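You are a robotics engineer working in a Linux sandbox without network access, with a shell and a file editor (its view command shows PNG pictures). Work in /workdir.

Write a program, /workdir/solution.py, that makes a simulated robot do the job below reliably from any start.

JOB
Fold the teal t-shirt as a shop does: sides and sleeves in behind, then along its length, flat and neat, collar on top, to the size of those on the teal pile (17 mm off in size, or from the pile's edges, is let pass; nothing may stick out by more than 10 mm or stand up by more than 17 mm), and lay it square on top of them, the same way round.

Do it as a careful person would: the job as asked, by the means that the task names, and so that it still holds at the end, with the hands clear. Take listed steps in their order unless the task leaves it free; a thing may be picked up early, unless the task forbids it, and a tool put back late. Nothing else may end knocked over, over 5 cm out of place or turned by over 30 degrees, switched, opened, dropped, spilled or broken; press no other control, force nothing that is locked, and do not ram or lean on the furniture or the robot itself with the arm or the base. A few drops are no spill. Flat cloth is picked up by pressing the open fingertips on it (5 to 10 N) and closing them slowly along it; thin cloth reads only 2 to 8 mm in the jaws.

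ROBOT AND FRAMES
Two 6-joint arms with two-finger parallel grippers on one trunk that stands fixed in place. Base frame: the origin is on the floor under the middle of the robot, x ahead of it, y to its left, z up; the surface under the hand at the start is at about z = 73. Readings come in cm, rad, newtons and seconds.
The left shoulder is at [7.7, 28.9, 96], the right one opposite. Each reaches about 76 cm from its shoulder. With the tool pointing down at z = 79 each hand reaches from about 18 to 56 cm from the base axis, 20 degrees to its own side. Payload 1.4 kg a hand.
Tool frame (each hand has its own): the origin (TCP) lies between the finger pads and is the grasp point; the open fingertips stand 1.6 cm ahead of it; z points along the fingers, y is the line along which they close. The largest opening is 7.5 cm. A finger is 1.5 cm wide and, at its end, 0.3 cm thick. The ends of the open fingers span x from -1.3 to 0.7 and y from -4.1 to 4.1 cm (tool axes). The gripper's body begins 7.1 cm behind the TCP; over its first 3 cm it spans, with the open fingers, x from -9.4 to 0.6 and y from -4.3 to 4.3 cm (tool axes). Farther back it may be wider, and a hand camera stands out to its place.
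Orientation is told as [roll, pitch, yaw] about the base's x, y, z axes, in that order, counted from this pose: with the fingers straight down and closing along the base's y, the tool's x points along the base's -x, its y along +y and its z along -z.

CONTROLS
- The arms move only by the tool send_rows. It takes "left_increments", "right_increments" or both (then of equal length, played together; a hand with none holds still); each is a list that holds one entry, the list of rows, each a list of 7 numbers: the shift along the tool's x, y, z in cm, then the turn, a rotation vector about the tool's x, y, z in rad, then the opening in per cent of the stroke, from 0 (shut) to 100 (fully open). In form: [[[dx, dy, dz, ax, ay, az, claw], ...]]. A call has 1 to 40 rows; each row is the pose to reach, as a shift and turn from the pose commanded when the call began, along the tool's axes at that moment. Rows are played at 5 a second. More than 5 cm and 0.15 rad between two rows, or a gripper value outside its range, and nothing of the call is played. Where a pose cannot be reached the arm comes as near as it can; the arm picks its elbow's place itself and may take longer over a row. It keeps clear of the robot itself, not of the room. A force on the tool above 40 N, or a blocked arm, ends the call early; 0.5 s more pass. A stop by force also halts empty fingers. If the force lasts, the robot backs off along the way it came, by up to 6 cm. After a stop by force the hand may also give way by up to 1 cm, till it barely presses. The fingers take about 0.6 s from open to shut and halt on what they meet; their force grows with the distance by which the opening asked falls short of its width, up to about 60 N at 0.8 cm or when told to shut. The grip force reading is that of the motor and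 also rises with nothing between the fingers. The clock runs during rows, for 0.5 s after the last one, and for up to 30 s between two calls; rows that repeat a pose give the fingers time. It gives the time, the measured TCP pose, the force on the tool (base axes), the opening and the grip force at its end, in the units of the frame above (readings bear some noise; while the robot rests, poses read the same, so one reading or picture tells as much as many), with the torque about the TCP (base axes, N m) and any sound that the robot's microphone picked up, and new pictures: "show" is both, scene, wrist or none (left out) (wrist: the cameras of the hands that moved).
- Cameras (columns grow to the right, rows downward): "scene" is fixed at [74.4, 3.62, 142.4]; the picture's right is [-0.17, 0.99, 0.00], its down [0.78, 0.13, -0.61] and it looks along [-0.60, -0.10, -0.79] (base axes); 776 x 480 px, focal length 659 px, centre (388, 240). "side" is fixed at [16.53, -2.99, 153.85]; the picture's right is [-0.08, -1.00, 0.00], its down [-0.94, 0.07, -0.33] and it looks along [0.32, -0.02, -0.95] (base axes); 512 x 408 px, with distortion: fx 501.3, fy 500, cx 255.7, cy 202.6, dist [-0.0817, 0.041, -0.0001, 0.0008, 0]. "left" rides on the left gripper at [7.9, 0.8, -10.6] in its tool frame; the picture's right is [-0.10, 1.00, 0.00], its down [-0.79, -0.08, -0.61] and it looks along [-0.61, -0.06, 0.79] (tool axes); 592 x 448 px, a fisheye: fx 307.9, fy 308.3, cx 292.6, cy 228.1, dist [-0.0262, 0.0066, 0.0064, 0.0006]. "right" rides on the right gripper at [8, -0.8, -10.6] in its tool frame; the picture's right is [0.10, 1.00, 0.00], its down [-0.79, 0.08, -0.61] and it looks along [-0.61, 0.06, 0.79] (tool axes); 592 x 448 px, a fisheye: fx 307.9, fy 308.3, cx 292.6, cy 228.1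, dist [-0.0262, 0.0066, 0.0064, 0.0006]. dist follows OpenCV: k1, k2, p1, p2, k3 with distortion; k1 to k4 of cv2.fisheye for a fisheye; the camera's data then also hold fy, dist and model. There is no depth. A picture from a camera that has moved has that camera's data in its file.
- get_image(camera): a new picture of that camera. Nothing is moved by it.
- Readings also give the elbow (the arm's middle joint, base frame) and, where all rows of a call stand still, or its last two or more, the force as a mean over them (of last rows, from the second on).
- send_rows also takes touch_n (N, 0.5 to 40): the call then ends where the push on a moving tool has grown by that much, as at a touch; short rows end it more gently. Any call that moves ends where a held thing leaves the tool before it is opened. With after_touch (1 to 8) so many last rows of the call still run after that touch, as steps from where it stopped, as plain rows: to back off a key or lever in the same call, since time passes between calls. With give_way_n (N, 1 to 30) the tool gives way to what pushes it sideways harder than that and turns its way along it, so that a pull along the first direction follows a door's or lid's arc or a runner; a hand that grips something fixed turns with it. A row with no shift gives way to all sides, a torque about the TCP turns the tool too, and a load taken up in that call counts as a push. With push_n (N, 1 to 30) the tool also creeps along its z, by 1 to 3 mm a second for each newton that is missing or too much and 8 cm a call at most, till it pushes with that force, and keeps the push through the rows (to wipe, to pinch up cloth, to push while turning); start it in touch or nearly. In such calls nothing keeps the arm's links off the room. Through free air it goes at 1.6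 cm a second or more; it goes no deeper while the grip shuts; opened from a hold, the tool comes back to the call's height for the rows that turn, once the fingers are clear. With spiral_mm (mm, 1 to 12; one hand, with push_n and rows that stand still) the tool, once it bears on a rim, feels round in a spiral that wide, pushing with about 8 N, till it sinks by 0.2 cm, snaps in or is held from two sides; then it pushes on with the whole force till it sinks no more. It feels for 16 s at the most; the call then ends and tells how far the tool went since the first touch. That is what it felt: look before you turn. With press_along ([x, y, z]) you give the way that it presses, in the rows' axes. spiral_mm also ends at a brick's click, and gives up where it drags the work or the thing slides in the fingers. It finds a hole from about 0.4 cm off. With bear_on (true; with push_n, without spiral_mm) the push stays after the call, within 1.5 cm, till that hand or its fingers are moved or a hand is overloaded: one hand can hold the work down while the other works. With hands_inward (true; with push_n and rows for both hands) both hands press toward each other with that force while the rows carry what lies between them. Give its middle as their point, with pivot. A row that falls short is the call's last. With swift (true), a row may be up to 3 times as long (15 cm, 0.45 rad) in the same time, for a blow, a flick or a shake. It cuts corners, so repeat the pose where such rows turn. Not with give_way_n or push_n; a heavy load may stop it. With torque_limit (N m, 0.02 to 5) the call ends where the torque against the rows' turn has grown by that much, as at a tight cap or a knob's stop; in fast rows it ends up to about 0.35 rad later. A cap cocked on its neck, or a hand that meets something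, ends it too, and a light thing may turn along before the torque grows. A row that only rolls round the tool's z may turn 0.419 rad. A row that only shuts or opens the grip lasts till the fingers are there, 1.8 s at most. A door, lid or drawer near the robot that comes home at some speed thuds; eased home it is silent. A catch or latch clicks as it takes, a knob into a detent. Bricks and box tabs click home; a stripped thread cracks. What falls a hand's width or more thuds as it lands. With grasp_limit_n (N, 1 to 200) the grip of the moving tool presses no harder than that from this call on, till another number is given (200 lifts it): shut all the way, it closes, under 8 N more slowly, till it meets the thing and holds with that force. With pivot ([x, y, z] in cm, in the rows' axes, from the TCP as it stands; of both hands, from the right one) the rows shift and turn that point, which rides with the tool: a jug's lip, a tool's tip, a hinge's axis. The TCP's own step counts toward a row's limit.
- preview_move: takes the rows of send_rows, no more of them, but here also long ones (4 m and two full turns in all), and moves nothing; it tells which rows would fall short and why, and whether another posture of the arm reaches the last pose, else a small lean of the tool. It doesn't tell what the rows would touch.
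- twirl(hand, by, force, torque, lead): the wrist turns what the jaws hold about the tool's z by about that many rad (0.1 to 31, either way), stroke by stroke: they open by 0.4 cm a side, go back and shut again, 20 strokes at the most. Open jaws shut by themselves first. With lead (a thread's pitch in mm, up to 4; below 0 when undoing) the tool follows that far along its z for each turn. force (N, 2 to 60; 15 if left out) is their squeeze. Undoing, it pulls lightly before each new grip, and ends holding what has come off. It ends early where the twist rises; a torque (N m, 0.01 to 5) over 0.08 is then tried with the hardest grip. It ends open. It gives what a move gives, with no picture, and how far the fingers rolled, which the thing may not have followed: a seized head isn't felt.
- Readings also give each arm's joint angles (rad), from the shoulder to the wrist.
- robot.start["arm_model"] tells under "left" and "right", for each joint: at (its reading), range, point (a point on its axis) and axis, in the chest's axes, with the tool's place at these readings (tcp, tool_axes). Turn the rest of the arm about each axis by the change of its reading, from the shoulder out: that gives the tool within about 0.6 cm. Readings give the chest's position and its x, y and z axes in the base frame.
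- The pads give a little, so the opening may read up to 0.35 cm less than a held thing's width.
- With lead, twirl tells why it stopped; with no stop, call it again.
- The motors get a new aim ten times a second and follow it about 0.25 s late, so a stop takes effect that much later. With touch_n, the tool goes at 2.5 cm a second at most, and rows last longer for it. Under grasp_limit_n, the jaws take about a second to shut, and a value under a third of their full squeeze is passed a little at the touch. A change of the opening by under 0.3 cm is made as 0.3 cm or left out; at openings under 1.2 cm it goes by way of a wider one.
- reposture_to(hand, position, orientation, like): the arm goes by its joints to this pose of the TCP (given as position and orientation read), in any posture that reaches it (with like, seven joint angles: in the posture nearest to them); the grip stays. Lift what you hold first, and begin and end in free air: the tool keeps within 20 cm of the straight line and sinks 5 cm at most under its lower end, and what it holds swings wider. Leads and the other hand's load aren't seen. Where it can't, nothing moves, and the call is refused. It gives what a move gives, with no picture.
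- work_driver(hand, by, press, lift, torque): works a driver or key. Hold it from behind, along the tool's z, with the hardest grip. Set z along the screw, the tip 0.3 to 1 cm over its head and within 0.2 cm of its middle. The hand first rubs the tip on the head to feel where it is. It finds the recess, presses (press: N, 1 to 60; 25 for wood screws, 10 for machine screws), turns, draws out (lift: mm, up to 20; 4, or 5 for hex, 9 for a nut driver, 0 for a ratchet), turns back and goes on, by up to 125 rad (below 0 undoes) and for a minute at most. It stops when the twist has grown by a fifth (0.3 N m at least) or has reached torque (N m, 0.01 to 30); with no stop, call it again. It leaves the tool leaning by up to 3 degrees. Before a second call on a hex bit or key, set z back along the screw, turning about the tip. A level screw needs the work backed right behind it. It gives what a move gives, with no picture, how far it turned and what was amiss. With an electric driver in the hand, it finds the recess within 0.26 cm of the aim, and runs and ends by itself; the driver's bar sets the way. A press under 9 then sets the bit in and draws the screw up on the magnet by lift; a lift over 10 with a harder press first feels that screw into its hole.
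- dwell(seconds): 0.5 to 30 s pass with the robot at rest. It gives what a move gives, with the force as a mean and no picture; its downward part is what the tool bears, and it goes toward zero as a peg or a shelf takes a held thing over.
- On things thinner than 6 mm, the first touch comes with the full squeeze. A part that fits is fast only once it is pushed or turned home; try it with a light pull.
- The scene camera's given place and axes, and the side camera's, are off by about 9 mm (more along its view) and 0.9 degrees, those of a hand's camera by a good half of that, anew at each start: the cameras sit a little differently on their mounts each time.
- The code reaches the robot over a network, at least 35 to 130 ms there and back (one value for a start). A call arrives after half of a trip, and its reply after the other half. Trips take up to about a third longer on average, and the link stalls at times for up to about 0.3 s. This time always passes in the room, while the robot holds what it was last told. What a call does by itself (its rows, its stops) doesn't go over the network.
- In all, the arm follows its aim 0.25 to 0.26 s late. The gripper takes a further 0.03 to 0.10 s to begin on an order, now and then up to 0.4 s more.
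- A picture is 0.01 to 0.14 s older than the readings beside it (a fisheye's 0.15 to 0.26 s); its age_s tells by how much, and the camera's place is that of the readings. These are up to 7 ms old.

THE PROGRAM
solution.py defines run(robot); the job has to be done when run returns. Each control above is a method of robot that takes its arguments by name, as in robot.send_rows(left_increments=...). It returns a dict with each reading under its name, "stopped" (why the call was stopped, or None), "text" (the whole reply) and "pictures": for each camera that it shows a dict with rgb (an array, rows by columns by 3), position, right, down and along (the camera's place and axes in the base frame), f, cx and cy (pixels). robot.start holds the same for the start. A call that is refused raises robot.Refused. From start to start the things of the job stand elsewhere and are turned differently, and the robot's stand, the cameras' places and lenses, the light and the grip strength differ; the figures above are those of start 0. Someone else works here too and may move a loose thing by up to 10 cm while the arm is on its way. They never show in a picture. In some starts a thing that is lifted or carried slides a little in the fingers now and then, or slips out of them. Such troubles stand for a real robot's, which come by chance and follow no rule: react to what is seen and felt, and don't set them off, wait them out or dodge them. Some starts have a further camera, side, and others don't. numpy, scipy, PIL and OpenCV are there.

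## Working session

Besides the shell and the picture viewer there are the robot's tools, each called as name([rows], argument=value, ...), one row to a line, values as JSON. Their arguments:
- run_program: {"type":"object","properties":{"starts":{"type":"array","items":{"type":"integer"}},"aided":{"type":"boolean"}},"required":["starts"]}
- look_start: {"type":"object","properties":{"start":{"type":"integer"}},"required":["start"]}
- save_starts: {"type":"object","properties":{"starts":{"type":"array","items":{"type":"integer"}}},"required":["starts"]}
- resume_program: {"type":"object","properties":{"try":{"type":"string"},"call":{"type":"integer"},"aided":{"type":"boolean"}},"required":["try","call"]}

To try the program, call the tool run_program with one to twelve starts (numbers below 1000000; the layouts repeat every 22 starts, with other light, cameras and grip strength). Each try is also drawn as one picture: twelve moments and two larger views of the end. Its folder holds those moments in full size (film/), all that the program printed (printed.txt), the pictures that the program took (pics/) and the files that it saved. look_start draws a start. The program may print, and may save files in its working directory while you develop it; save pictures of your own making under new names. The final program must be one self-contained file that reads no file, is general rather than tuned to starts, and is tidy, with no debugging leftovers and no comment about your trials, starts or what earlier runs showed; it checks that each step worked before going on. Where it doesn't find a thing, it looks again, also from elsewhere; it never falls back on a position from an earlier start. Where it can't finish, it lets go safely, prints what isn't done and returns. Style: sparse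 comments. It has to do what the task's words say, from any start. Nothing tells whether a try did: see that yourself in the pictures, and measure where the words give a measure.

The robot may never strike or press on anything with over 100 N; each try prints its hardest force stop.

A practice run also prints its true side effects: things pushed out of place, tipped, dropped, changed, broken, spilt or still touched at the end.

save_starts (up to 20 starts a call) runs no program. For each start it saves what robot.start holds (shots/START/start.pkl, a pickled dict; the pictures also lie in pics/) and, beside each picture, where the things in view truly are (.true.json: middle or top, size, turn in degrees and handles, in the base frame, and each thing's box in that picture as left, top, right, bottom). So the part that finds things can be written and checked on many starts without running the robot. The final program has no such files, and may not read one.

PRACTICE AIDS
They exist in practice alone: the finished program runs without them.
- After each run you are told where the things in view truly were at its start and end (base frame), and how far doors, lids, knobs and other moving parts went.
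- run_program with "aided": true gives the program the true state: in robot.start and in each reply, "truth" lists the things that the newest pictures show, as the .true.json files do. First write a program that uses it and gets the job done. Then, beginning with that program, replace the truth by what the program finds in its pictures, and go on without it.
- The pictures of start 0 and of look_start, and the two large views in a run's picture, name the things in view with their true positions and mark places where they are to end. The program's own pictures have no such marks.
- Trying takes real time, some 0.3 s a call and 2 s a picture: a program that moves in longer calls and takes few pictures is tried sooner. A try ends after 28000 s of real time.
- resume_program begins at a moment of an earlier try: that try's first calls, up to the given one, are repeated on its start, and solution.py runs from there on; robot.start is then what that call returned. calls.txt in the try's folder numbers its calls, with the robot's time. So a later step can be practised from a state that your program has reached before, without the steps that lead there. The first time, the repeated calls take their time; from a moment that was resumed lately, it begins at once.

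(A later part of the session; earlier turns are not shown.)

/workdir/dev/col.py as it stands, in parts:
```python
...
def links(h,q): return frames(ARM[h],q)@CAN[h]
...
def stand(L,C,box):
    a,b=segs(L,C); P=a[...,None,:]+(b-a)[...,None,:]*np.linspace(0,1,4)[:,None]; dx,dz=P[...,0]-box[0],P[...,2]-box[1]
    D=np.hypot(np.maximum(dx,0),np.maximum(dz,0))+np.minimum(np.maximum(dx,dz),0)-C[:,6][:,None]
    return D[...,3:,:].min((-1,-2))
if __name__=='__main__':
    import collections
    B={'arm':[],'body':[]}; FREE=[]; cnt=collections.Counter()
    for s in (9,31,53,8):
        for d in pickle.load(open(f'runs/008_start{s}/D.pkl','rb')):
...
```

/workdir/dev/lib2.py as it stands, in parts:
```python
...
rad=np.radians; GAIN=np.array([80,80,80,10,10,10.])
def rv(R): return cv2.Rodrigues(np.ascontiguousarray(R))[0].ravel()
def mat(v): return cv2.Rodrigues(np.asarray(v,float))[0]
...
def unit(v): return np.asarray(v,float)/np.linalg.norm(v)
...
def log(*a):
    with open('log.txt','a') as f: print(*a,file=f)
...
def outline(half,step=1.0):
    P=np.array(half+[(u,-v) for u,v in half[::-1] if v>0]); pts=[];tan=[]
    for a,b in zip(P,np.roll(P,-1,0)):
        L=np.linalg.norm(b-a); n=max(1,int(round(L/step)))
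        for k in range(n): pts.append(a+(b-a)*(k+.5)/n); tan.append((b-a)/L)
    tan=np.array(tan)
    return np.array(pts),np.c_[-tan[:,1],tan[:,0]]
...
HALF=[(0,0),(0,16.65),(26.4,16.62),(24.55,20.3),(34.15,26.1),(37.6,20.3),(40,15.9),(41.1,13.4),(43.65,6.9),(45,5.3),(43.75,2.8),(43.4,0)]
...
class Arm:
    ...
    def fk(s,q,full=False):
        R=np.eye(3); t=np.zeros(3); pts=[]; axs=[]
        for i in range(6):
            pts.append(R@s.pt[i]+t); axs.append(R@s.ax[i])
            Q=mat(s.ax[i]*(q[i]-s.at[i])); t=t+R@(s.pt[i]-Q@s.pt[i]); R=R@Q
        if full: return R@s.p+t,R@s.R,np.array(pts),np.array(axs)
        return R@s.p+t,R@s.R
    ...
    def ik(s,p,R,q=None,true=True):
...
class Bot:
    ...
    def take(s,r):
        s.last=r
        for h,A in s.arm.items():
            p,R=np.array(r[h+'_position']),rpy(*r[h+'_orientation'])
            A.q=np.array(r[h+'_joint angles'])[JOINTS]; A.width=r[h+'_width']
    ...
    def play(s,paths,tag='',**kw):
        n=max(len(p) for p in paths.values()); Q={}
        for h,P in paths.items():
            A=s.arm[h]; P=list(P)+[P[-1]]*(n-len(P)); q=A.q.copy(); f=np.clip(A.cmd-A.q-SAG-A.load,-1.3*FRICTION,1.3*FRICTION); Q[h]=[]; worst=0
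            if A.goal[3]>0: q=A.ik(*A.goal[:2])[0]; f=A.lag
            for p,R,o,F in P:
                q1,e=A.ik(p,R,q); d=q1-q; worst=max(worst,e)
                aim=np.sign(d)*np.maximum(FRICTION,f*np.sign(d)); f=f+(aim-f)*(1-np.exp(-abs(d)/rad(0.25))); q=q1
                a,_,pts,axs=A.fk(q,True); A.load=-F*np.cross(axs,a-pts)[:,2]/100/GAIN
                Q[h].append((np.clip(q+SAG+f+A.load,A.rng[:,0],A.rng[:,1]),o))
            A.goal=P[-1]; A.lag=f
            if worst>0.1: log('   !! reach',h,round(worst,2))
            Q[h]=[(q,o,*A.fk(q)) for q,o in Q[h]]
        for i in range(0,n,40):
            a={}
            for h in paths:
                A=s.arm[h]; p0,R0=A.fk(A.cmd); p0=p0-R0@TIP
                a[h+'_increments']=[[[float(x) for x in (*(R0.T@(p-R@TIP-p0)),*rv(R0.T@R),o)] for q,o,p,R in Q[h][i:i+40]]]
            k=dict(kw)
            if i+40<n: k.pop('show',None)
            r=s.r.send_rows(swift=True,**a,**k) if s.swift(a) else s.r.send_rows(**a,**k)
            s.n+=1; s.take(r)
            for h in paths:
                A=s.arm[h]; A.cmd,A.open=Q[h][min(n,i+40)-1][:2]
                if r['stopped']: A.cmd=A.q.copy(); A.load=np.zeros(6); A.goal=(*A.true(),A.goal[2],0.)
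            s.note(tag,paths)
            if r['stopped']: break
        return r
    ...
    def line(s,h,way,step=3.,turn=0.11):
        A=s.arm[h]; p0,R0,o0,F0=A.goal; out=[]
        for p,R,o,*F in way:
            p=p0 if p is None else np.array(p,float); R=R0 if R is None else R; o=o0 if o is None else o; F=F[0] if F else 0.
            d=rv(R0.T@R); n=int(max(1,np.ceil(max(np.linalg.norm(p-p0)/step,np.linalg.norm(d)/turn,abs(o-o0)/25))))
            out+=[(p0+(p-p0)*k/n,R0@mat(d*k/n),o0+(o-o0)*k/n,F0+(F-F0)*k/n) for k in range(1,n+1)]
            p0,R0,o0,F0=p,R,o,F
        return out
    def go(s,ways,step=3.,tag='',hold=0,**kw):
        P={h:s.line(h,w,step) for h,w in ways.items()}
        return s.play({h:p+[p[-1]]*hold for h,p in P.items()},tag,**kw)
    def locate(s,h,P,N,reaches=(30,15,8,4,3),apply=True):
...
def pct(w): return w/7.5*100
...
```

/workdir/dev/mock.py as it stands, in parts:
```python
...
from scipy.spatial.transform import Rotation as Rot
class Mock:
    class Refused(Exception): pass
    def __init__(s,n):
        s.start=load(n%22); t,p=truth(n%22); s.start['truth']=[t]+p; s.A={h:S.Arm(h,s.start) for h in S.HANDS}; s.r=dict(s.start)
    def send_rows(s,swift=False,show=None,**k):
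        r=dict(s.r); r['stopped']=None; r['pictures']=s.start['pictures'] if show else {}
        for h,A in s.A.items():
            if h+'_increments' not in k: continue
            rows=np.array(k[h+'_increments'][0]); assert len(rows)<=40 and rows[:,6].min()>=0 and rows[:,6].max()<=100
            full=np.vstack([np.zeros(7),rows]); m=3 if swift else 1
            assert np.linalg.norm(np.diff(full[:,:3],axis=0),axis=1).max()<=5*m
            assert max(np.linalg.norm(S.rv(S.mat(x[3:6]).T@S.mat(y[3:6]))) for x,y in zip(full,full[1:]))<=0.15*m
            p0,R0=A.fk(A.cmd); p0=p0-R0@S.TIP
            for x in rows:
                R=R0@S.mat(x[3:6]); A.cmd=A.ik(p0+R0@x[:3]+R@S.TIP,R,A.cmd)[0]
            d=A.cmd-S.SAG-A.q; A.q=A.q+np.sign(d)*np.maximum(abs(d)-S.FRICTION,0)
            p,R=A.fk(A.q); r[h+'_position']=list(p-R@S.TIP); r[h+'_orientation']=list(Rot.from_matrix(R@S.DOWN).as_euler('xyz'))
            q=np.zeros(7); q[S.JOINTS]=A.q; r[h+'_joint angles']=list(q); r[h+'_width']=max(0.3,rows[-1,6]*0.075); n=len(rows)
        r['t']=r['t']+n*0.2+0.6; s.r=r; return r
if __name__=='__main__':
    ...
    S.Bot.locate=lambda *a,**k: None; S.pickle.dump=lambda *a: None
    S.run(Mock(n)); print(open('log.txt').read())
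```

```bash
cd /workdir; python3 - <<'E'
s=open('dev/lib2.py').read()
s=s.replace("np.clip(q+SAG+f+A.load,A.rng[:,0],A.rng[:,1])","np.clip(q+SAG+f+A.load,A.rng[:,0]+0.01,A.rng[:,1]-0.01)")
s=s.replace("            s.n+=1; s.take(r)\n","            s.n+=1; s.take(r)\n            if 'out of reach' in r['text']: r['stopped']=' '.join(l[:10]+l[55:] for l in r['text'].split('\\n') if 'out of reach' in l)\n")
open('dev/lib2.py','w').write(s)
s=open('dev/mock.py').read()
s=s.replace("R=R0@S.mat(x[3:6]); A.cmd=A.ik(p0+R0@x[:3]+R@S.TIP,R,A.cmd)[0]\n            d=A.cmd-S.SAG-A.q; A.q=A.q+np.sign(d)*np.maximum(abs(d)-S.FRICTION,0)",
"R=R0@S.mat(x[3:6]); A.cmd=A.ik(p0+R0@x[:3]+R@S.TIP,R,A.cmd)[0]; L[h].append(col.links(h,A.cmd))\n                d=A.cmd-S.SAG-A.q; A.q=A.q+np.sign(d)*np.maximum(abs(d)-S.FRICTION,0)\n            p,R=A.fk(A.q)\n            if p[2]<73.1: A.q=A.ik(np.r_[p[:2],73.1],R)[0]")
s=s.replace("r=dict(s.r); r['stopped']=None;","L={h:[] for h in S.HANDS}; r=dict(s.r); r['stopped']=None;")
s=s.replace("        r['t']=r['t']+","        L={h:np.array(L[h] or [col.links(h,A.cmd)]) for h,A in s.A.items()}; G=col.gap(L['left'],L['right'],C); S.log(f\"gap {G.min():.1f} at {G.argmin()}/{len(G)} stand {min(col.stand(l,C,BOX).min() for l in L.values()):.1f}\")\n        r['t']=r['t']+")
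s=s.replace("class Mock:","import col\nfrom g1 import C,BOX\nclass Mock:")
s=s.replace("S.run(Mock(n)); print(open('log.txt').read())","""S.MOCK=True; S.run(Mock(n)); T=open('log.txt').read().split('\\n'); g=''
    for l in T:
        if l.startswith('gap'): g=l
        elif l.startswith('#'): print(l.split(' real')[0],g)
        elif not l.startswith('    '): print(l)""")
open('dev/mock.py','w').write(s)
E
cat > dev/e7.py <<'E'
MOCK=False
SG={'left':1,'right':-1}; OTHER={'left':'right','right':'left'}
class Frame:
    def __init__(s,x,y,yaw,z=TABLE):
        s.o=np.array([x,y,z]); s.yaw=yaw; s.u=np.array([np.cos(yaw),np.sin(yaw),0]); s.v=np.cross(UP,s.u)
    def __call__(s,a,c,z=0.): return s.o+a*s.u+c*s.v+z*UP
    def tool(s,fwd=0,left=0,turn=0): return tool(s.yaw+rad(turn),rad(fwd)*s.u+rad(left)*s.v)
    def mix(s,t,k,a=20):
        m=Frame(0,0,s.yaw+(t.yaw-s.yaw)*k); m.o=s(a,0)*(1-k)+t(a,0)*k-a*m.u; return m
def shirt(b): return [t for t in b.last['truth'] if t['name']=='teal t-shirt'][0]
def frame(b,stage,guess):
    if MOCK and stage!='start': return guess
    t=shirt(b); a=np.array(t['own_corners']); nk=np.array(t['neck'])
    p,m=((a[0]+a[1])/2,(0,0)) if stage!='half' else (a[0],(0,-16.65))
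    d=nk-p; yaw=np.arctan2(d[1],d[0])-np.arctan2(-m[1],43.4); S=Frame(0,0,yaw); S.o[:2]=(nk-43.4*S.u)[:2]
    log('frame',stage,S.o[:2],np.degrees(yaw).round(1),'corners',[((c-S.o)@np.c_[S.u,S.v,UP]).round(1).tolist() for c in a],'top',t['top_z']); return S
def model(S,keep=None):
    pts,nrm=outline(HALF)
    if keep is not None: k=pts[:,1]*keep>-6; pts,nrm=pts[k],nrm[k]
    return S.o+pts[:,:1]*S.u+pts[:,1:]*S.v+0.2*UP,nrm[:,:1]*S.u+nrm[:,1:]*S.v
def floor(R,w): return -min((R@[x,y,0])[2] for x in(-0.5,1.0) for y in(-w/2-0.1,w/2+0.1))
def blend(A,B,k): return A@mat(rv(A.T@B)*np.clip(k,0,1))
def reach(b,h,p,make,lo=0,hi=45,m=2.):
    A=b.arm[h]; out=unit((p-A.base)*[1,1,0])
    for t in range(lo,hi+1,3):
        if A.ik(p+m*out,make(t))[1]<0.05: break
    return make(t)
def home(b,first=None,tag='home',show='both'):
    W={h:b.line(h,[(b.arm[h].goal[0]+4*UP+3*unit((b.arm[h].base-b.arm[h].goal[0])*[1,1,0]),None,None),((36,SG[h]*20,93),tool(0),100)],4.5,0.14) for h in HANDS}
    b.play({h:w+[w[-1]] for h,w in W.items()},tag,show=show)
def drag(b,S,T,pts,roll,z0=0.2,F=3):
    R={}
    for h in HANDS:
        R[h]=[reach(b,h,X(*pts[h]),lambda t: tool(0,unit((b.arm[h].base-X(*pts[h]))*[1,1,0])*rad(t)+[0,SG[h]*rad(roll),0])) for X in(S,T)]
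    z={h:[floor(r,0.6)+z0 for r in R[h]] for h in HANDS}
    b.go({h:[(S(*pts[h],6),R[h][0],pct(0.6)),(S(*pts[h],z[h][0]+1.8),None,None)] for h in HANDS},step=4,tag='above')
    P={h:b.line(h,[(S(*pts[h],z[h][0]),None,None),(None,None,None,F)],0.7) for h in HANDS}
    n=int(max(np.linalg.norm(S(*pts[h])-T(*pts[h])) for h in HANDS)/1.5)+2
    for h in HANDS:
        P[h]=P[h][-4:]+[(S.mix(T,i/n)(*pts[h],z[h][0]+(z[h][1]-z[h][0])*i/n),blend(*R[h],i/n),pct(0.6),F) for i in range(1,n+1)]
    b.play(P,'drag')
    home(b)
def close(b,spots,w,V):
    "spots: hand -> (middle, inward direction, R)"
    b.go({h:[(p+UP*(floor(R,w)+1.2),R,None),(p+UP*floor(R,w),None,None),(None,None,None,V['F'])] for h,(p,d,R) in spots.items()},step=0.6,tag='press',show='wrist')
    n=int(w/0.5)
    b.play({h:[(p+d*w/2*i/n+UP*floor(R,w*(1-i/n)),R,pct(w)*(1-i/n),V['F']) for i in range(1,n+1)] for h,(p,d,R) in spots.items()},'close',grasp_limit_n=8)
def side(b,own,S,V,keep):
    opp=OTHER[own]; g=SG[own]; w=V['w']; us=33; uh=V['uh']
    U={own:us,opp:uh}; E={own:25.4,opp:16.65}
    mid={h:E[h]+V['out']-w/2 for h in HANDS}; G={h:mid[h]-w/2 for h in HANDS}
    R={own:reach(b,own,S(us,g*mid[own]),lambda t:S.tool(-t,g*V['lean'])),opp:S.tool(6,g*V['lean'])}
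    b.go({h:[(S(U[h],g*mid[h],6),R[h],pct(w)),(S(U[h],g*mid[h],2.7),None,None)] for h in HANDS},step=4,tag='above',hold=2,show='wrist')
    for h in HANDS: b.locate(h,*model(S,keep))
    close(b,{h:(S(U[h],g*mid[h]),-g*S.v,R[h]) for h in HANDS},w,V)
    end={h:2*9.45-G[h]+V['end'] for h in HANDS}; z1=1.8 if keep is None else 2.3
    R2={own:reach(b,own,S(us,g*end[own],2),lambda t:S.tool(-min(t,36),g*max(0,t-36)+g*min(t,36)*0.2,-g*12),hi=66),opp:S.tool(0,-g*42)}
    n=16; P={}
    for h in HANDS:
        L=(G[h]-end[h])/2; th=np.pi*np.arange(1,n+1)/n
        P[h]=[(S(U[h],g*G[h],0.8),R[h],0,0)]+[(S(U[h],g*(G[h]-L+L*np.cos(t)),1.2+(z1-1.2)*t/np.pi+V['k']*(L-0.8)*np.sin(t)),blend(R[h],R2[h],t/(2.6 if h==own else 1.3)),0,0) for t in th]
    b.play({h:p[:11] for h,p in P.items()},'half',show='both')
    b.play({h:p[11:] for h,p in P.items()},'over',show='both')
    b.go({h:[(None,None,pct(1.6)),(None,None,None),(b.arm[h].goal[0]-g*1.5*S.v+1.2*UP,None,None),(b.arm[h].goal[0]-g*1.5*S.v+3*UP,None,None)] for h in HANDS},step=1.5,tag='off')
    home(b)
def length(b,S,V):
    h='right'; w=V['w']; mid=w/2-V['out']; G=mid+w/2
    R=reach(b,h,S(mid,0),lambda t:S.tool(-V['lean'],-t,90))
    b.go({h:[(S(mid,0,6),R,pct(w)),(S(mid,0,2.7),None,None)],'left':[((36,32,93),None,None)]},step=4,tag='above',hold=2,show='wrist')
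    close(b,{h:(S(mid,0),S.u,R)},w,V)
    end=42.8-G; R2=reach(b,h,S(end,0,3),lambda t:S.tool(15,-t,90)); n=22; L=(end-G)/2; P=[(S(G,0,0.8),R,0,0)]
    for t in np.pi*np.arange(1,n+1)/n:
        p=S(G+L-L*np.cos(t),0,1.2+1.8*t/np.pi+V['k']*(L-0.8)*np.sin(t)); P.append((p,blend(R,R2,t/2.6),0,0))
    b.play({h:P[:14]},'half',show='both'); b.play({h:P[14:]},'over',show='both')
    b.go({h:[(None,None,pct(1.6)),(None,None,None),(S(end+1.5,0,4),None,None),(S(end+1.5,0,6),None,None)]},step=1.5,tag='off')
    home(b)
def transfer(b,S,V):
    h='left'; pile=max([t for t in b.r.start['truth'] if 'folded' in t['name']],key=lambda t:t['centre'][2]); Q=Frame(*pile['centre'][:2],rad(pile['yaw']+90),77.2)
    w=5; mid=22-1+w/2; R=reach(b,h,S(mid,0),lambda t:S.tool(-8,t,-90))
    b.go({h:[(S(mid,0,8),R,pct(w)),(S(mid,0,4.5),None,None)],'right':[((30,-36,93),None,None)]},step=4,tag='above',hold=2,show='both')
    close(b,{h:(S(mid,0),S.u,R)},w,V)
    b.go({h:[(S(mid+w/2,0,4),None,None)]},step=1.5,tag='lift',show='both')
def run(robot):
    try: job(robot)
    except Exception:
        import traceback; log(traceback.format_exc()); print('error')
def job(robot):
    b=Bot(robot); S=frame(b,'start',None); st=int(os.getcwd().split('start')[-1].split('_')[0])
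    k=st//22%8
    V=dict(zip(('w','out','lean','F'),[(3,-0.6,0,6),(4,1.0,4,5),(3.5,0.3,3,6),(2.6,-0.4,0,7)][k%4])); V.update(dict(k=0.8,uh=2.5,end=0.5) if k<4 else dict(k=0.55,uh=3.5,end=0.)); log(V)
    for h in HANDS: b.locate(h,*model(S),(40,30,15,8,4,3))
    T=Frame(27.3,-6.6,rad(15)); drag(b,S,T,{'left':(18,13),'right':(18,-13)},5); S=frame(b,'flat',T)
    side(b,'left',S,V,None); S=frame(b,'half',S)
    T=Frame(27.3,6.6,rad(-15)); drag(b,S,T,{'left':(16,6.5),'right':(16,-13)},15); S=frame(b,'half',T)
    side(b,'right',S,V,-1); S=frame(b,'strip',S)
    T=Frame(28,13,rad(-42)); drag(b,S,T,{'left':(20,6.5),'right':(17,-6.5)},28,0.4); S=frame(b,'strip',T)
    length(b,S,V)
    transfer(b,S,V)
E
cat dev/lib2.py dev/e7.py > solution.py; python3 dev/mock.py 21
```

```text
frame start [28.09 -5.45] 3.6 corners [[0.1, -16.7, 0.2], [-0.0, 16.7, 0.2], [34.6, 25.3, 0.3], [34.7, -25.2, 0.3]] top 73.8
{'w': 3, 'out': -0.6, 'lean': 0, 'F': 6, 'k': 0.8, 'uh': 2.5, 'end': 0.5}
#1 above t=2.2 gap 10.9 at 1/8 stand 17.0
#2 drag t=4.4 gap 11.8 at 4/8 stand 15.1
#3 home t=6.6 gap 13.6 at 0/8 stand 13.3
#4 above t=9.6 gap 6.6 at 8/12 stand 2.9
#5 press t=11.6 gap 6.7 at 6/7 stand 1.0
#6 close t=13.4 gap 6.5 at 3/6 stand 1.6
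#7 half t=16.2 gap 6.3 at 0/11 stand 3.7
#8 over t=18.0 gap 5.4 at 1/6 stand 3.8
#9 off t=19.8 gap 5.2 at 5/6 stand 4.3
#10 home t=22.6 gap 6.4 at 0/11 stand 5.4
#11 above t=24.6 gap 9.0 at 6/7 stand 14.3
#12 drag t=27.4 gap 8.9 at 0/11 stand 12.8
#13 home t=29.6 gap 11.0 at 0/8 stand 11.3
#14 above t=32.6 gap 6.6 at 8/12 stand 2.8
#15 press t=34.6 gap 6.6 at 6/7 stand 1.0
#16 close t=36.4 gap 6.5 at 3/6 stand 1.6
#17 half t=39.2 gap 6.3 at 0/11 stand 3.7
#18 over t=41.0 gap 5.5 at 1/6 stand 3.9
#19 off t=42.8 gap 5.1 at 5/6 stand 4.4
#20 home t=45.6 gap 6.4 at 0/11 stand 5.7
#21 above t=47.6 gap 6.4 at 5/7 stand 15.2
#22 drag t=50.0 gap 6.5 at 0/9 stand 9.6
#23 home t=52.4 gap 9.1 at 0/9 stand 8.3
#24 above t=55.4 gap 4.0 at 8/12 stand 6.2
#25 press t=57.4 gap 5.9 at 0/7 stand 5.8
#26 close t=59.2 gap 7.4 at 4/6 stand 6.4
#27 half t=62.6 gap 5.3 at 0/14 stand 8.1
#28 over t=65.0 gap 25.6 at 0/9 stand 20.0
#29 off t=66.8 gap 38.1 at 5/6 stand 20.0
#30 home t=69.6 gap 22.3 at 5/11 stand 19.0
#31 above t=75.0 gap 17.3 at 20/24 stand 14.5
#32 press t=77.4 gap 18.4 at 0/9 stand 14.5
#33 close t=80.0 gap 19.3 at 9/10 stand 14.5
#34 lift t=81.2 gap 17.3 at 2/3 stand 14.5
```

```bash
cd /workdir; ls; ls dev runs | head -100; cat dev/lib2.py
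```

```text
dev
pics
runs
shots
solution.py
start0
tools_sheet.py
dev:
cam.py
caps.npy
col.py
e1.py
e2.py
e3.py
e4.py
e5.py
e6.py
e7.py
f1.py
f2.py
g1.py
k1.py
k2.py
kin.py
lib0.py
lib1.py
lib2.py
m.png
m.py
mock.py
o.png
o1.py
r1.py
r2.py
r3.py
r4.py
r5.py
sheet.py
sheet_a.png
sheet_b.png
sheet_c.png
sheet_d.png
t1.py
v1.py
v2.py
v3.py
v4.py
vis0.py

runs:
003_start0
004_start13
004_start15
004_start19
004_start6
005_start101
005_start123
005_start13
005_start145
005_start167
005_start35
005_start57
005_start79
006_start119
006_start31
006_start53
006_start75
006_start9
006_start97
007_start100
007_start104
007_start124
007_start126
007_start16
007_start2
007_start26
007_start38
007_start51
007_start60
007_start67
007_start82
008_start31
008_start53
008_start8
008_start9
import numpy as np, cv2, time, pickle, os
from scipy.spatial.transform import Rotation as Rot
from scipy.ndimage import map_coordinates
from scipy.optimize import least_squares
np.set_printoptions(precision=2,suppress=True,linewidth=200)
DOWN=np.diag([-1.,1,-1]); HANDS=('left','right'); UP=np.array([0,0,1.]); TIP=np.array([0.35,0,1.6]); TABLE=73.0
JOINTS=[0,1,3,4,5,6]
FRICTION=np.radians([0.4,1.5,1.0,1.15,0.6,0.9]); SAG=np.radians([0,-0.25,0,0,0,0])
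rad=np.radians; GAIN=np.array([80,80,80,10,10,10.])
def rv(R): return cv2.Rodrigues(np.ascontiguousarray(R))[0].ravel()
def mat(v): return cv2.Rodrigues(np.asarray(v,float))[0]
def rpy(r,p,y): return Rot.from_euler('xyz',[r,p,y]).as_matrix()@DOWN
def rz(a): return mat([0,0,a])
def unit(v): return np.asarray(v,float)/np.linalg.norm(v)
def tool(yaw,lean=(0,0)):
    "lean: horizontal vector toward which the body tips, length in rad"
    return mat([-lean[1],lean[0],0])@rz(yaw)@DOWN
def log(*a):
    with open('log.txt','a') as f: print(*a,file=f)
def project(c,P):
    P=np.asarray(P,float)-np.asarray(c['position'])
    x,y,z=P@np.asarray(c['right']),P@np.asarray(c['down']),P@np.asarray(c['along'])
    fy=c.get('fy',c['f'])
    if c.get('model')=='fisheye':
        r=np.hypot(x,y)+1e-9; t=np.minimum(np.arctan2(r,z),1.5); k=c['dist']; t2=t*t
        d=t*(1+t2*(k[0]+t2*(k[1]+t2*(k[2]+t2*k[3]))))/r
        a,b=x*d,y*d
    else:
        a,b=x/z,y/z
        if 'dist' in c:
            k1,k2,p1,p2,k3=c['dist']; r2=a*a+b*b; d=1+r2*(k1+r2*(k2+r2*k3))
            a,b=a*d+2*p1*a*b+p2*(r2+2*a*a),b*d+p1*(r2+2*b*b)+2*p2*a*b
    return np.stack([c['cx']+c['f']*a,c['cy']+fy*b],-1)
def moved(c,d):
    R=mat(d[3:6]); e=dict(c); e['position']=np.asarray(c['position'])+d[:3]
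    for k in('right','down','along'): e[k]=R@np.asarray(c[k])
    return e
def classes(rgb):
    im=cv2.GaussianBlur(rgb.astype(np.float32),(0,0),0.8)+3
    a=np.log(im[...,1]/im[...,0]); b=np.log(im[...,2]/im[...,1]); g=im[...,1]
    green=(a-b>0.1)&(b<-0.06)&(b>-0.45)&(a>-0.15)&(a<0.25)&(g>35)
    a0,b0=np.median(a[green]),np.median(b[green])
    a-=a0; b-=b0
    teal=(a>0.19)&(b>0.03)&(g>18)
    table=(abs(a)<0.1)&(abs(b)<0.085)&(g>22)
    return a,teal,table
def outline(half,step=1.0):
    P=np.array(half+[(u,-v) for u,v in half[::-1] if v>0]); pts=[];tan=[]
    for a,b in zip(P,np.roll(P,-1,0)):
        L=np.linalg.norm(b-a); n=max(1,int(round(L/step)))
        for k in range(n): pts.append(a+(b-a)*(k+.5)/n); tan.append((b-a)/L)
    tan=np.array(tan)
    return np.array(pts),np.c_[-tan[:,1],tan[:,0]]
def edges(c,cl,P,N,reach):
    a,teal,table=cl
    q=project(c,P); t=project(c,P+0.1*np.cross(N,[0,0,1]))-q; n=np.c_[t[:,1],-t[:,0]]; n/=np.linalg.norm(n,axis=1)[:,None]+1e-9
    n*=np.sign(((project(c,P+0.1*N)-q)*n).sum(1))[:,None]
    s=np.arange(-reach-4,reach+4.01,1.); X=q[:,None]+s[None,:,None]*n[:,None]
    smp=lambda im,o: map_coordinates(im,[X[...,1],X[...,0]],order=o,cval=0)
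    A,T,B=smp(a,1),smp(teal.astype(np.uint8),0)>0,smp(table.astype(np.uint8),0)>0
    ok=T[:,4:-4]&~T[:,5:-3]&T[:,2:-6]&T[:,1:-7]&B[:,8:]&B[:,7:-1]
    cost=np.where(ok,abs(s[4:-4]),1e9); k=cost.argmin(1)+4; good=cost.min(1)<1e9; i=np.arange(len(q))
    hi=(A[i,k-3]+A[i,k-2])/2; lo=(A[i,k+4]+A[i,k+3])/2
    w=np.clip((np.stack([A[i,k+j] for j in range(-1,3)],1)-lo[:,None])/(hi-lo+1e-6)[:,None],0,1)
    off=s[k]-1.5+w.sum(1)
    return good,q+off[:,None]*n,n
HALF=[(0,0),(0,16.65),(26.4,16.62),(24.55,20.3),(34.15,26.1),(37.6,20.3),(40,15.9),(41.1,13.4),(43.65,6.9),(45,5.3),(43.75,2.8),(43.4,0)]
def wedge(sg):
    # finger seen from its camera, apex at (30,14)
    m=np.zeros((64*4,60*4),np.uint8)
    P=np.array([(-2,1.5),(0,0),(2.5,0.5),(6.5,16),(8,50),(-33,50),(-26,38)],float)*[sg,1]+[30,14]
    cv2.fillPoly(m,[((P+.5)*4-.5).round().astype(np.int32)],255)
    return cv2.GaussianBlur(cv2.resize(m,(60,64),interpolation=cv2.INTER_AREA).astype(np.float32),(0,0),0.8)[4:44,8:52]
def tips(c,p,R,w=7.5):
    g=-np.log(c['rgb'][...,1].astype(np.float32)+8); out=[]
    for sg in (1,-1):
        q=project(c,p+R@[0.7,-sg*(w/2+0.17),1.6]).round().astype(int); r=26
        win=g[q[1]-10-r:q[1]+30+r,q[0]-22-r:q[0]+22+r]
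        M=cv2.matchTemplate(win,wedge(sg),cv2.TM_CCOEFF_NORMED); y,x=np.unravel_index(M[1:-1,1:-1].argmax(),(2*r-1,2*r-1)); y+=1;x+=1
        sub=lambda a,b,c:(a-c)/(2*(a-2*b+c)-1e-9)
        out.append((q[0]+x-r+sub(*M[y,x-1:x+2]),q[1]+y-r+sub(*M[y-1:y+2,x]),M[y,x]))
    return np.array(out)
def mount(c,p,R,w=7.5):
    t=tips(c,p,R,w); P=p+np.array([[0.7,-w/2-0.17,1.6],[0.7,w/2+0.17,1.6]])@R.T
    f=lambda d: np.r_[(project(moved(c,np.r_[R@d[:3],R@d[3:]]),P)-t[:,:2]).ravel()/0.7,d[:3]/0.3,d[3:]/0.005]
    s=least_squares(f,np.zeros(6)); return s.x,t,s.cost
class Arm:
    def __init__(s,name,start):
        m=start['arm_model'][name]; chest=np.array([0,0,96.])
        s.name=name; s.at=np.array(m['at'])[JOINTS]; s.rng=np.array(m['range'])[JOINTS]
        s.pt=np.array(m['point'])[JOINTS]+chest; s.ax=np.array([unit(a) for a in np.array(m['axis'])[JOINTS]])
        s.R=mat(rv(np.array(m['tool_axes']).T@DOWN))@DOWN; s.p=np.array(m['tcp'])+chest+s.R@TIP
        s.q=s.at.copy(); s.cmd=s.at.copy(); s.open=100.; s.twist=np.zeros(6); s.shift=np.zeros(3); s.mount=np.zeros(6)
        s.base=s.pt[0].copy()
    def fk(s,q,full=False):
        R=np.eye(3); t=np.zeros(3); pts=[]; axs=[]
        for i in range(6):
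            pts.append(R@s.pt[i]+t); axs.append(R@s.ax[i])
            Q=mat(s.ax[i]*(q[i]-s.at[i])); t=t+R@(s.pt[i]-Q@s.pt[i]); R=R@Q
        if full: return R@s.p+t,R@s.R,np.array(pts),np.array(axs)
        return R@s.p+t,R@s.R
    def true(s,q=None):
        q=s.q if q is None else q
        return s.fk(q)[0]+s.shift,s.fk(q+s.twist)[1]
    def ik(s,p,R,q=None,true=True):
        q=(s.q if q is None else q).copy()
        for it in range(60):
            a,A,pts,axs=s.fk(q,True); J=np.vstack([np.cross(axs,a-pts).T,8*axs.T])
            if true: a,A=a+s.shift,s.fk(q+s.twist)[1]
            e=np.r_[p-a,8*rv(R@A.T)]
            if np.linalg.norm(e)<0.005: break
            d=J.T@np.linalg.solve(J@J.T+0.3*np.eye(6),e); d*=min(1,0.3/np.abs(d).max())
            q=np.clip(q+d,s.rng[:,0]+0.03,np.minimum(s.rng[:,1]-0.03,9)); q[2]=max(q[2],0.4)
        return q,np.linalg.norm(e)
    def fix(s,q,p,R):
        a,A,pts,axs=s.fk(q,True); s.shift=p-a; tw=np.zeros(6)
        for _ in range(4):
            _,A,_,axs=s.fk(q+tw,True); tw[3:]+=np.linalg.solve(axs[3:].T,rv(R@A.T))
        s.twist=tw
class Bot:
    def __init__(s,robot):
        s.r=robot; s.arm={h:Arm(h,robot.start) for h in HANDS}; s.n=0; s.t0=time.time(); s.take(robot.start)
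        for h,A in s.arm.items():
            c=robot.start['pictures'][h]; p,R=A.fk(A.q); A.mount=mount(c,p-R@TIP,R)[0]; A.goal=(*A.true(),100.,0.); A.lag=np.zeros(6); A.load=np.zeros(6)
    def take(s,r):
        s.last=r
        for h,A in s.arm.items():
            p,R=np.array(r[h+'_position']),rpy(*r[h+'_orientation'])
            A.q=np.array(r[h+'_joint angles'])[JOINTS]; A.width=r[h+'_width']
    def cam(s,h,r=None):
        A=s.arm[h]; c=(r or s.last)['pictures'][h]; p0,R0=A.fk(A.q); p,R=A.true()
        c=moved(c,np.r_[R0@A.mount[:3],R0@A.mount[3:]]); D=R@R0.T
        return moved(c,np.r_[p+D@(c['position']-p0)-c['position'],rv(D)])
    def play(s,paths,tag='',**kw):
        n=max(len(p) for p in paths.values()); Q={}
        for h,P in paths.items():
            A=s.arm[h]; P=list(P)+[P[-1]]*(n-len(P)); q=A.q.copy(); f=np.clip(A.cmd-A.q-SAG-A.load,-1.3*FRICTION,1.3*FRICTION); Q[h]=[]; worst=0
            if A.goal[3]>0: q=A.ik(*A.goal[:2])[0]; f=A.lag
            for p,R,o,F in P:
                q1,e=A.ik(p,R,q); d=q1-q; worst=max(worst,e)
                aim=np.sign(d)*np.maximum(FRICTION,f*np.sign(d)); f=f+(aim-f)*(1-np.exp(-abs(d)/rad(0.25))); q=q1
                a,_,pts,axs=A.fk(q,True); A.load=-F*np.cross(axs,a-pts)[:,2]/100/GAIN
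                Q[h].append((np.clip(q+SAG+f+A.load,A.rng[:,0]+0.01,A.rng[:,1]-0.01),o))
            A.goal=P[-1]; A.lag=f
            if worst>0.1: log('   !! reach',h,round(worst,2))
            Q[h]=[(q,o,*A.fk(q)) for q,o in Q[h]]
        for i in range(0,n,40):
            a={}
            for h in paths:
                A=s.arm[h]; p0,R0=A.fk(A.cmd); p0=p0-R0@TIP
                a[h+'_increments']=[[[float(x) for x in (*(R0.T@(p-R@TIP-p0)),*rv(R0.T@R),o)] for q,o,p,R in Q[h][i:i+40]]]
            k=dict(kw)
            if i+40<n: k.pop('show',None)
            r=s.r.send_rows(swift=True,**a,**k) if s.swift(a) else s.r.send_rows(**a,**k)
            s.n+=1; s.take(r)
            if 'out of reach' in r['text']: r['stopped']=' '.join(l[:10]+l[55:] for l in r['text'].split('\n') if 'out of reach' in l)
            for h in paths:
                A=s.arm[h]; A.cmd,A.open=Q[h][min(n,i+40)-1][:2]
                if r['stopped']: A.cmd=A.q.copy(); A.load=np.zeros(6); A.goal=(*A.true(),A.goal[2],0.)
            s.note(tag,paths)
            if r['stopped']: break
        return r
    def swift(s,a):
        for rows in a.values():
            rows=np.vstack([np.zeros(7),rows[0]])
            if np.linalg.norm(np.diff(rows[:,:3],axis=0),axis=1).max()>4.95: return True
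            if max(np.linalg.norm(rv(mat(x[3:6]).T@mat(y[3:6]))) for x,y in zip(rows,rows[1:]))>0.148: return True
        return False
    def note(s,tag,hs):
        r=s.last
        log(f"#{s.n} {tag} t={r['t']:.1f} real={time.time()-s.t0:.0f} {r['stopped'] or ''}")
        for h in hs:
            A=s.arm[h]; p,R=A.true()
            log('   ',h[0],p,'err',p-A.goal[0],np.degrees(rv(R@A.goal[1].T)).round(1),'F',r[h+'_contact_force'],'w',r[h+'_width'],'g',r[h+'_grip_force'])
        if r.get('pictures'):
            for t in r.get('truth') or []:
                if t['name']=='teal t-shirt': log('    T',t.get('own_corners'),t.get('neck'),'top',t.get('top_z'))
            pickle.dump(dict(r=dict(r),arms={h:dict(A.__dict__) for h,A in s.arm.items()},tag=tag),open(f'c{s.n:03d}.pkl','wb'))
    def line(s,h,way,step=3.,turn=0.11):
        A=s.arm[h]; p0,R0,o0,F0=A.goal; out=[]
        for p,R,o,*F in way:
            p=p0 if p is None else np.array(p,float); R=R0 if R is None else R; o=o0 if o is None else o; F=F[0] if F else 0.
            d=rv(R0.T@R); n=int(max(1,np.ceil(max(np.linalg.norm(p-p0)/step,np.linalg.norm(d)/turn,abs(o-o0)/25))))
            out+=[(p0+(p-p0)*k/n,R0@mat(d*k/n),o0+(o-o0)*k/n,F0+(F-F0)*k/n) for k in range(1,n+1)]
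            p0,R0,o0,F0=p,R,o,F
        return out
    def go(s,ways,step=3.,tag='',hold=0,**kw):
        P={h:s.line(h,w,step) for h,w in ways.items()}
        return s.play({h:p+[p[-1]]*hold for h,p in P.items()},tag,**kw)
    def locate(s,h,P,N,reaches=(30,15,8,4,3),apply=True):
        c=s.cam(h); cl=classes(c['rgb']); d=np.zeros(6); A=s.arm[h]; tip,R=A.true(); lever=c['position']-tip
        cam=lambda d: moved(c,np.r_[d[:3]+mat(d[3:])@lever-lever,d[3:]])
        sig=np.r_[[0.8]*3,[0.05]*3]
        for reach in reaches:
            g,e,n=edges(cam(d),cl,P,N,reach)
            f=lambda d: np.r_[((project(cam(d),P[g])-e[g])*n[g]).sum(1)/(reach/6+0.3),d/sig]
            d=least_squares(f,d,loss='cauchy').x
        rr=((e-project(cam(d),P))*n).sum(1)[g]
        log('    fix',h,d[:3],np.degrees(d[3:]).round(1),g.sum(),np.sqrt(np.mean(rr**2)).round(2))
        if not apply: return
        raw=A.fk(A.q)[0]; tip=tip+d[:3]; ray=mat(d[3:])@lever; tip=tip+ray*(raw[2]-tip[2])/ray[2]
        A.fix(A.q,tip,mat(d[3:])@R); A.goal=(*A.true(),*A.goal[2:]); log('    shift',A.shift,np.degrees(A.twist[3:]).round(1))
def shirt_frame(T):
    t=[t for t in T if t['name']=='teal t-shirt'][0]; oc=np.array(t['own_corners'])
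    o=(oc[0]+oc[1])/2; o[2]=TABLE; v=oc[1]-oc[0]; v[2]=0; v=unit(v); u=np.array([v[1],-v[0],0])
    return o,u,v
def pct(w): return w/7.5*100
def variant(n): return int(os.getcwd().split('start')[-1].split('_')[0])//22%n
```

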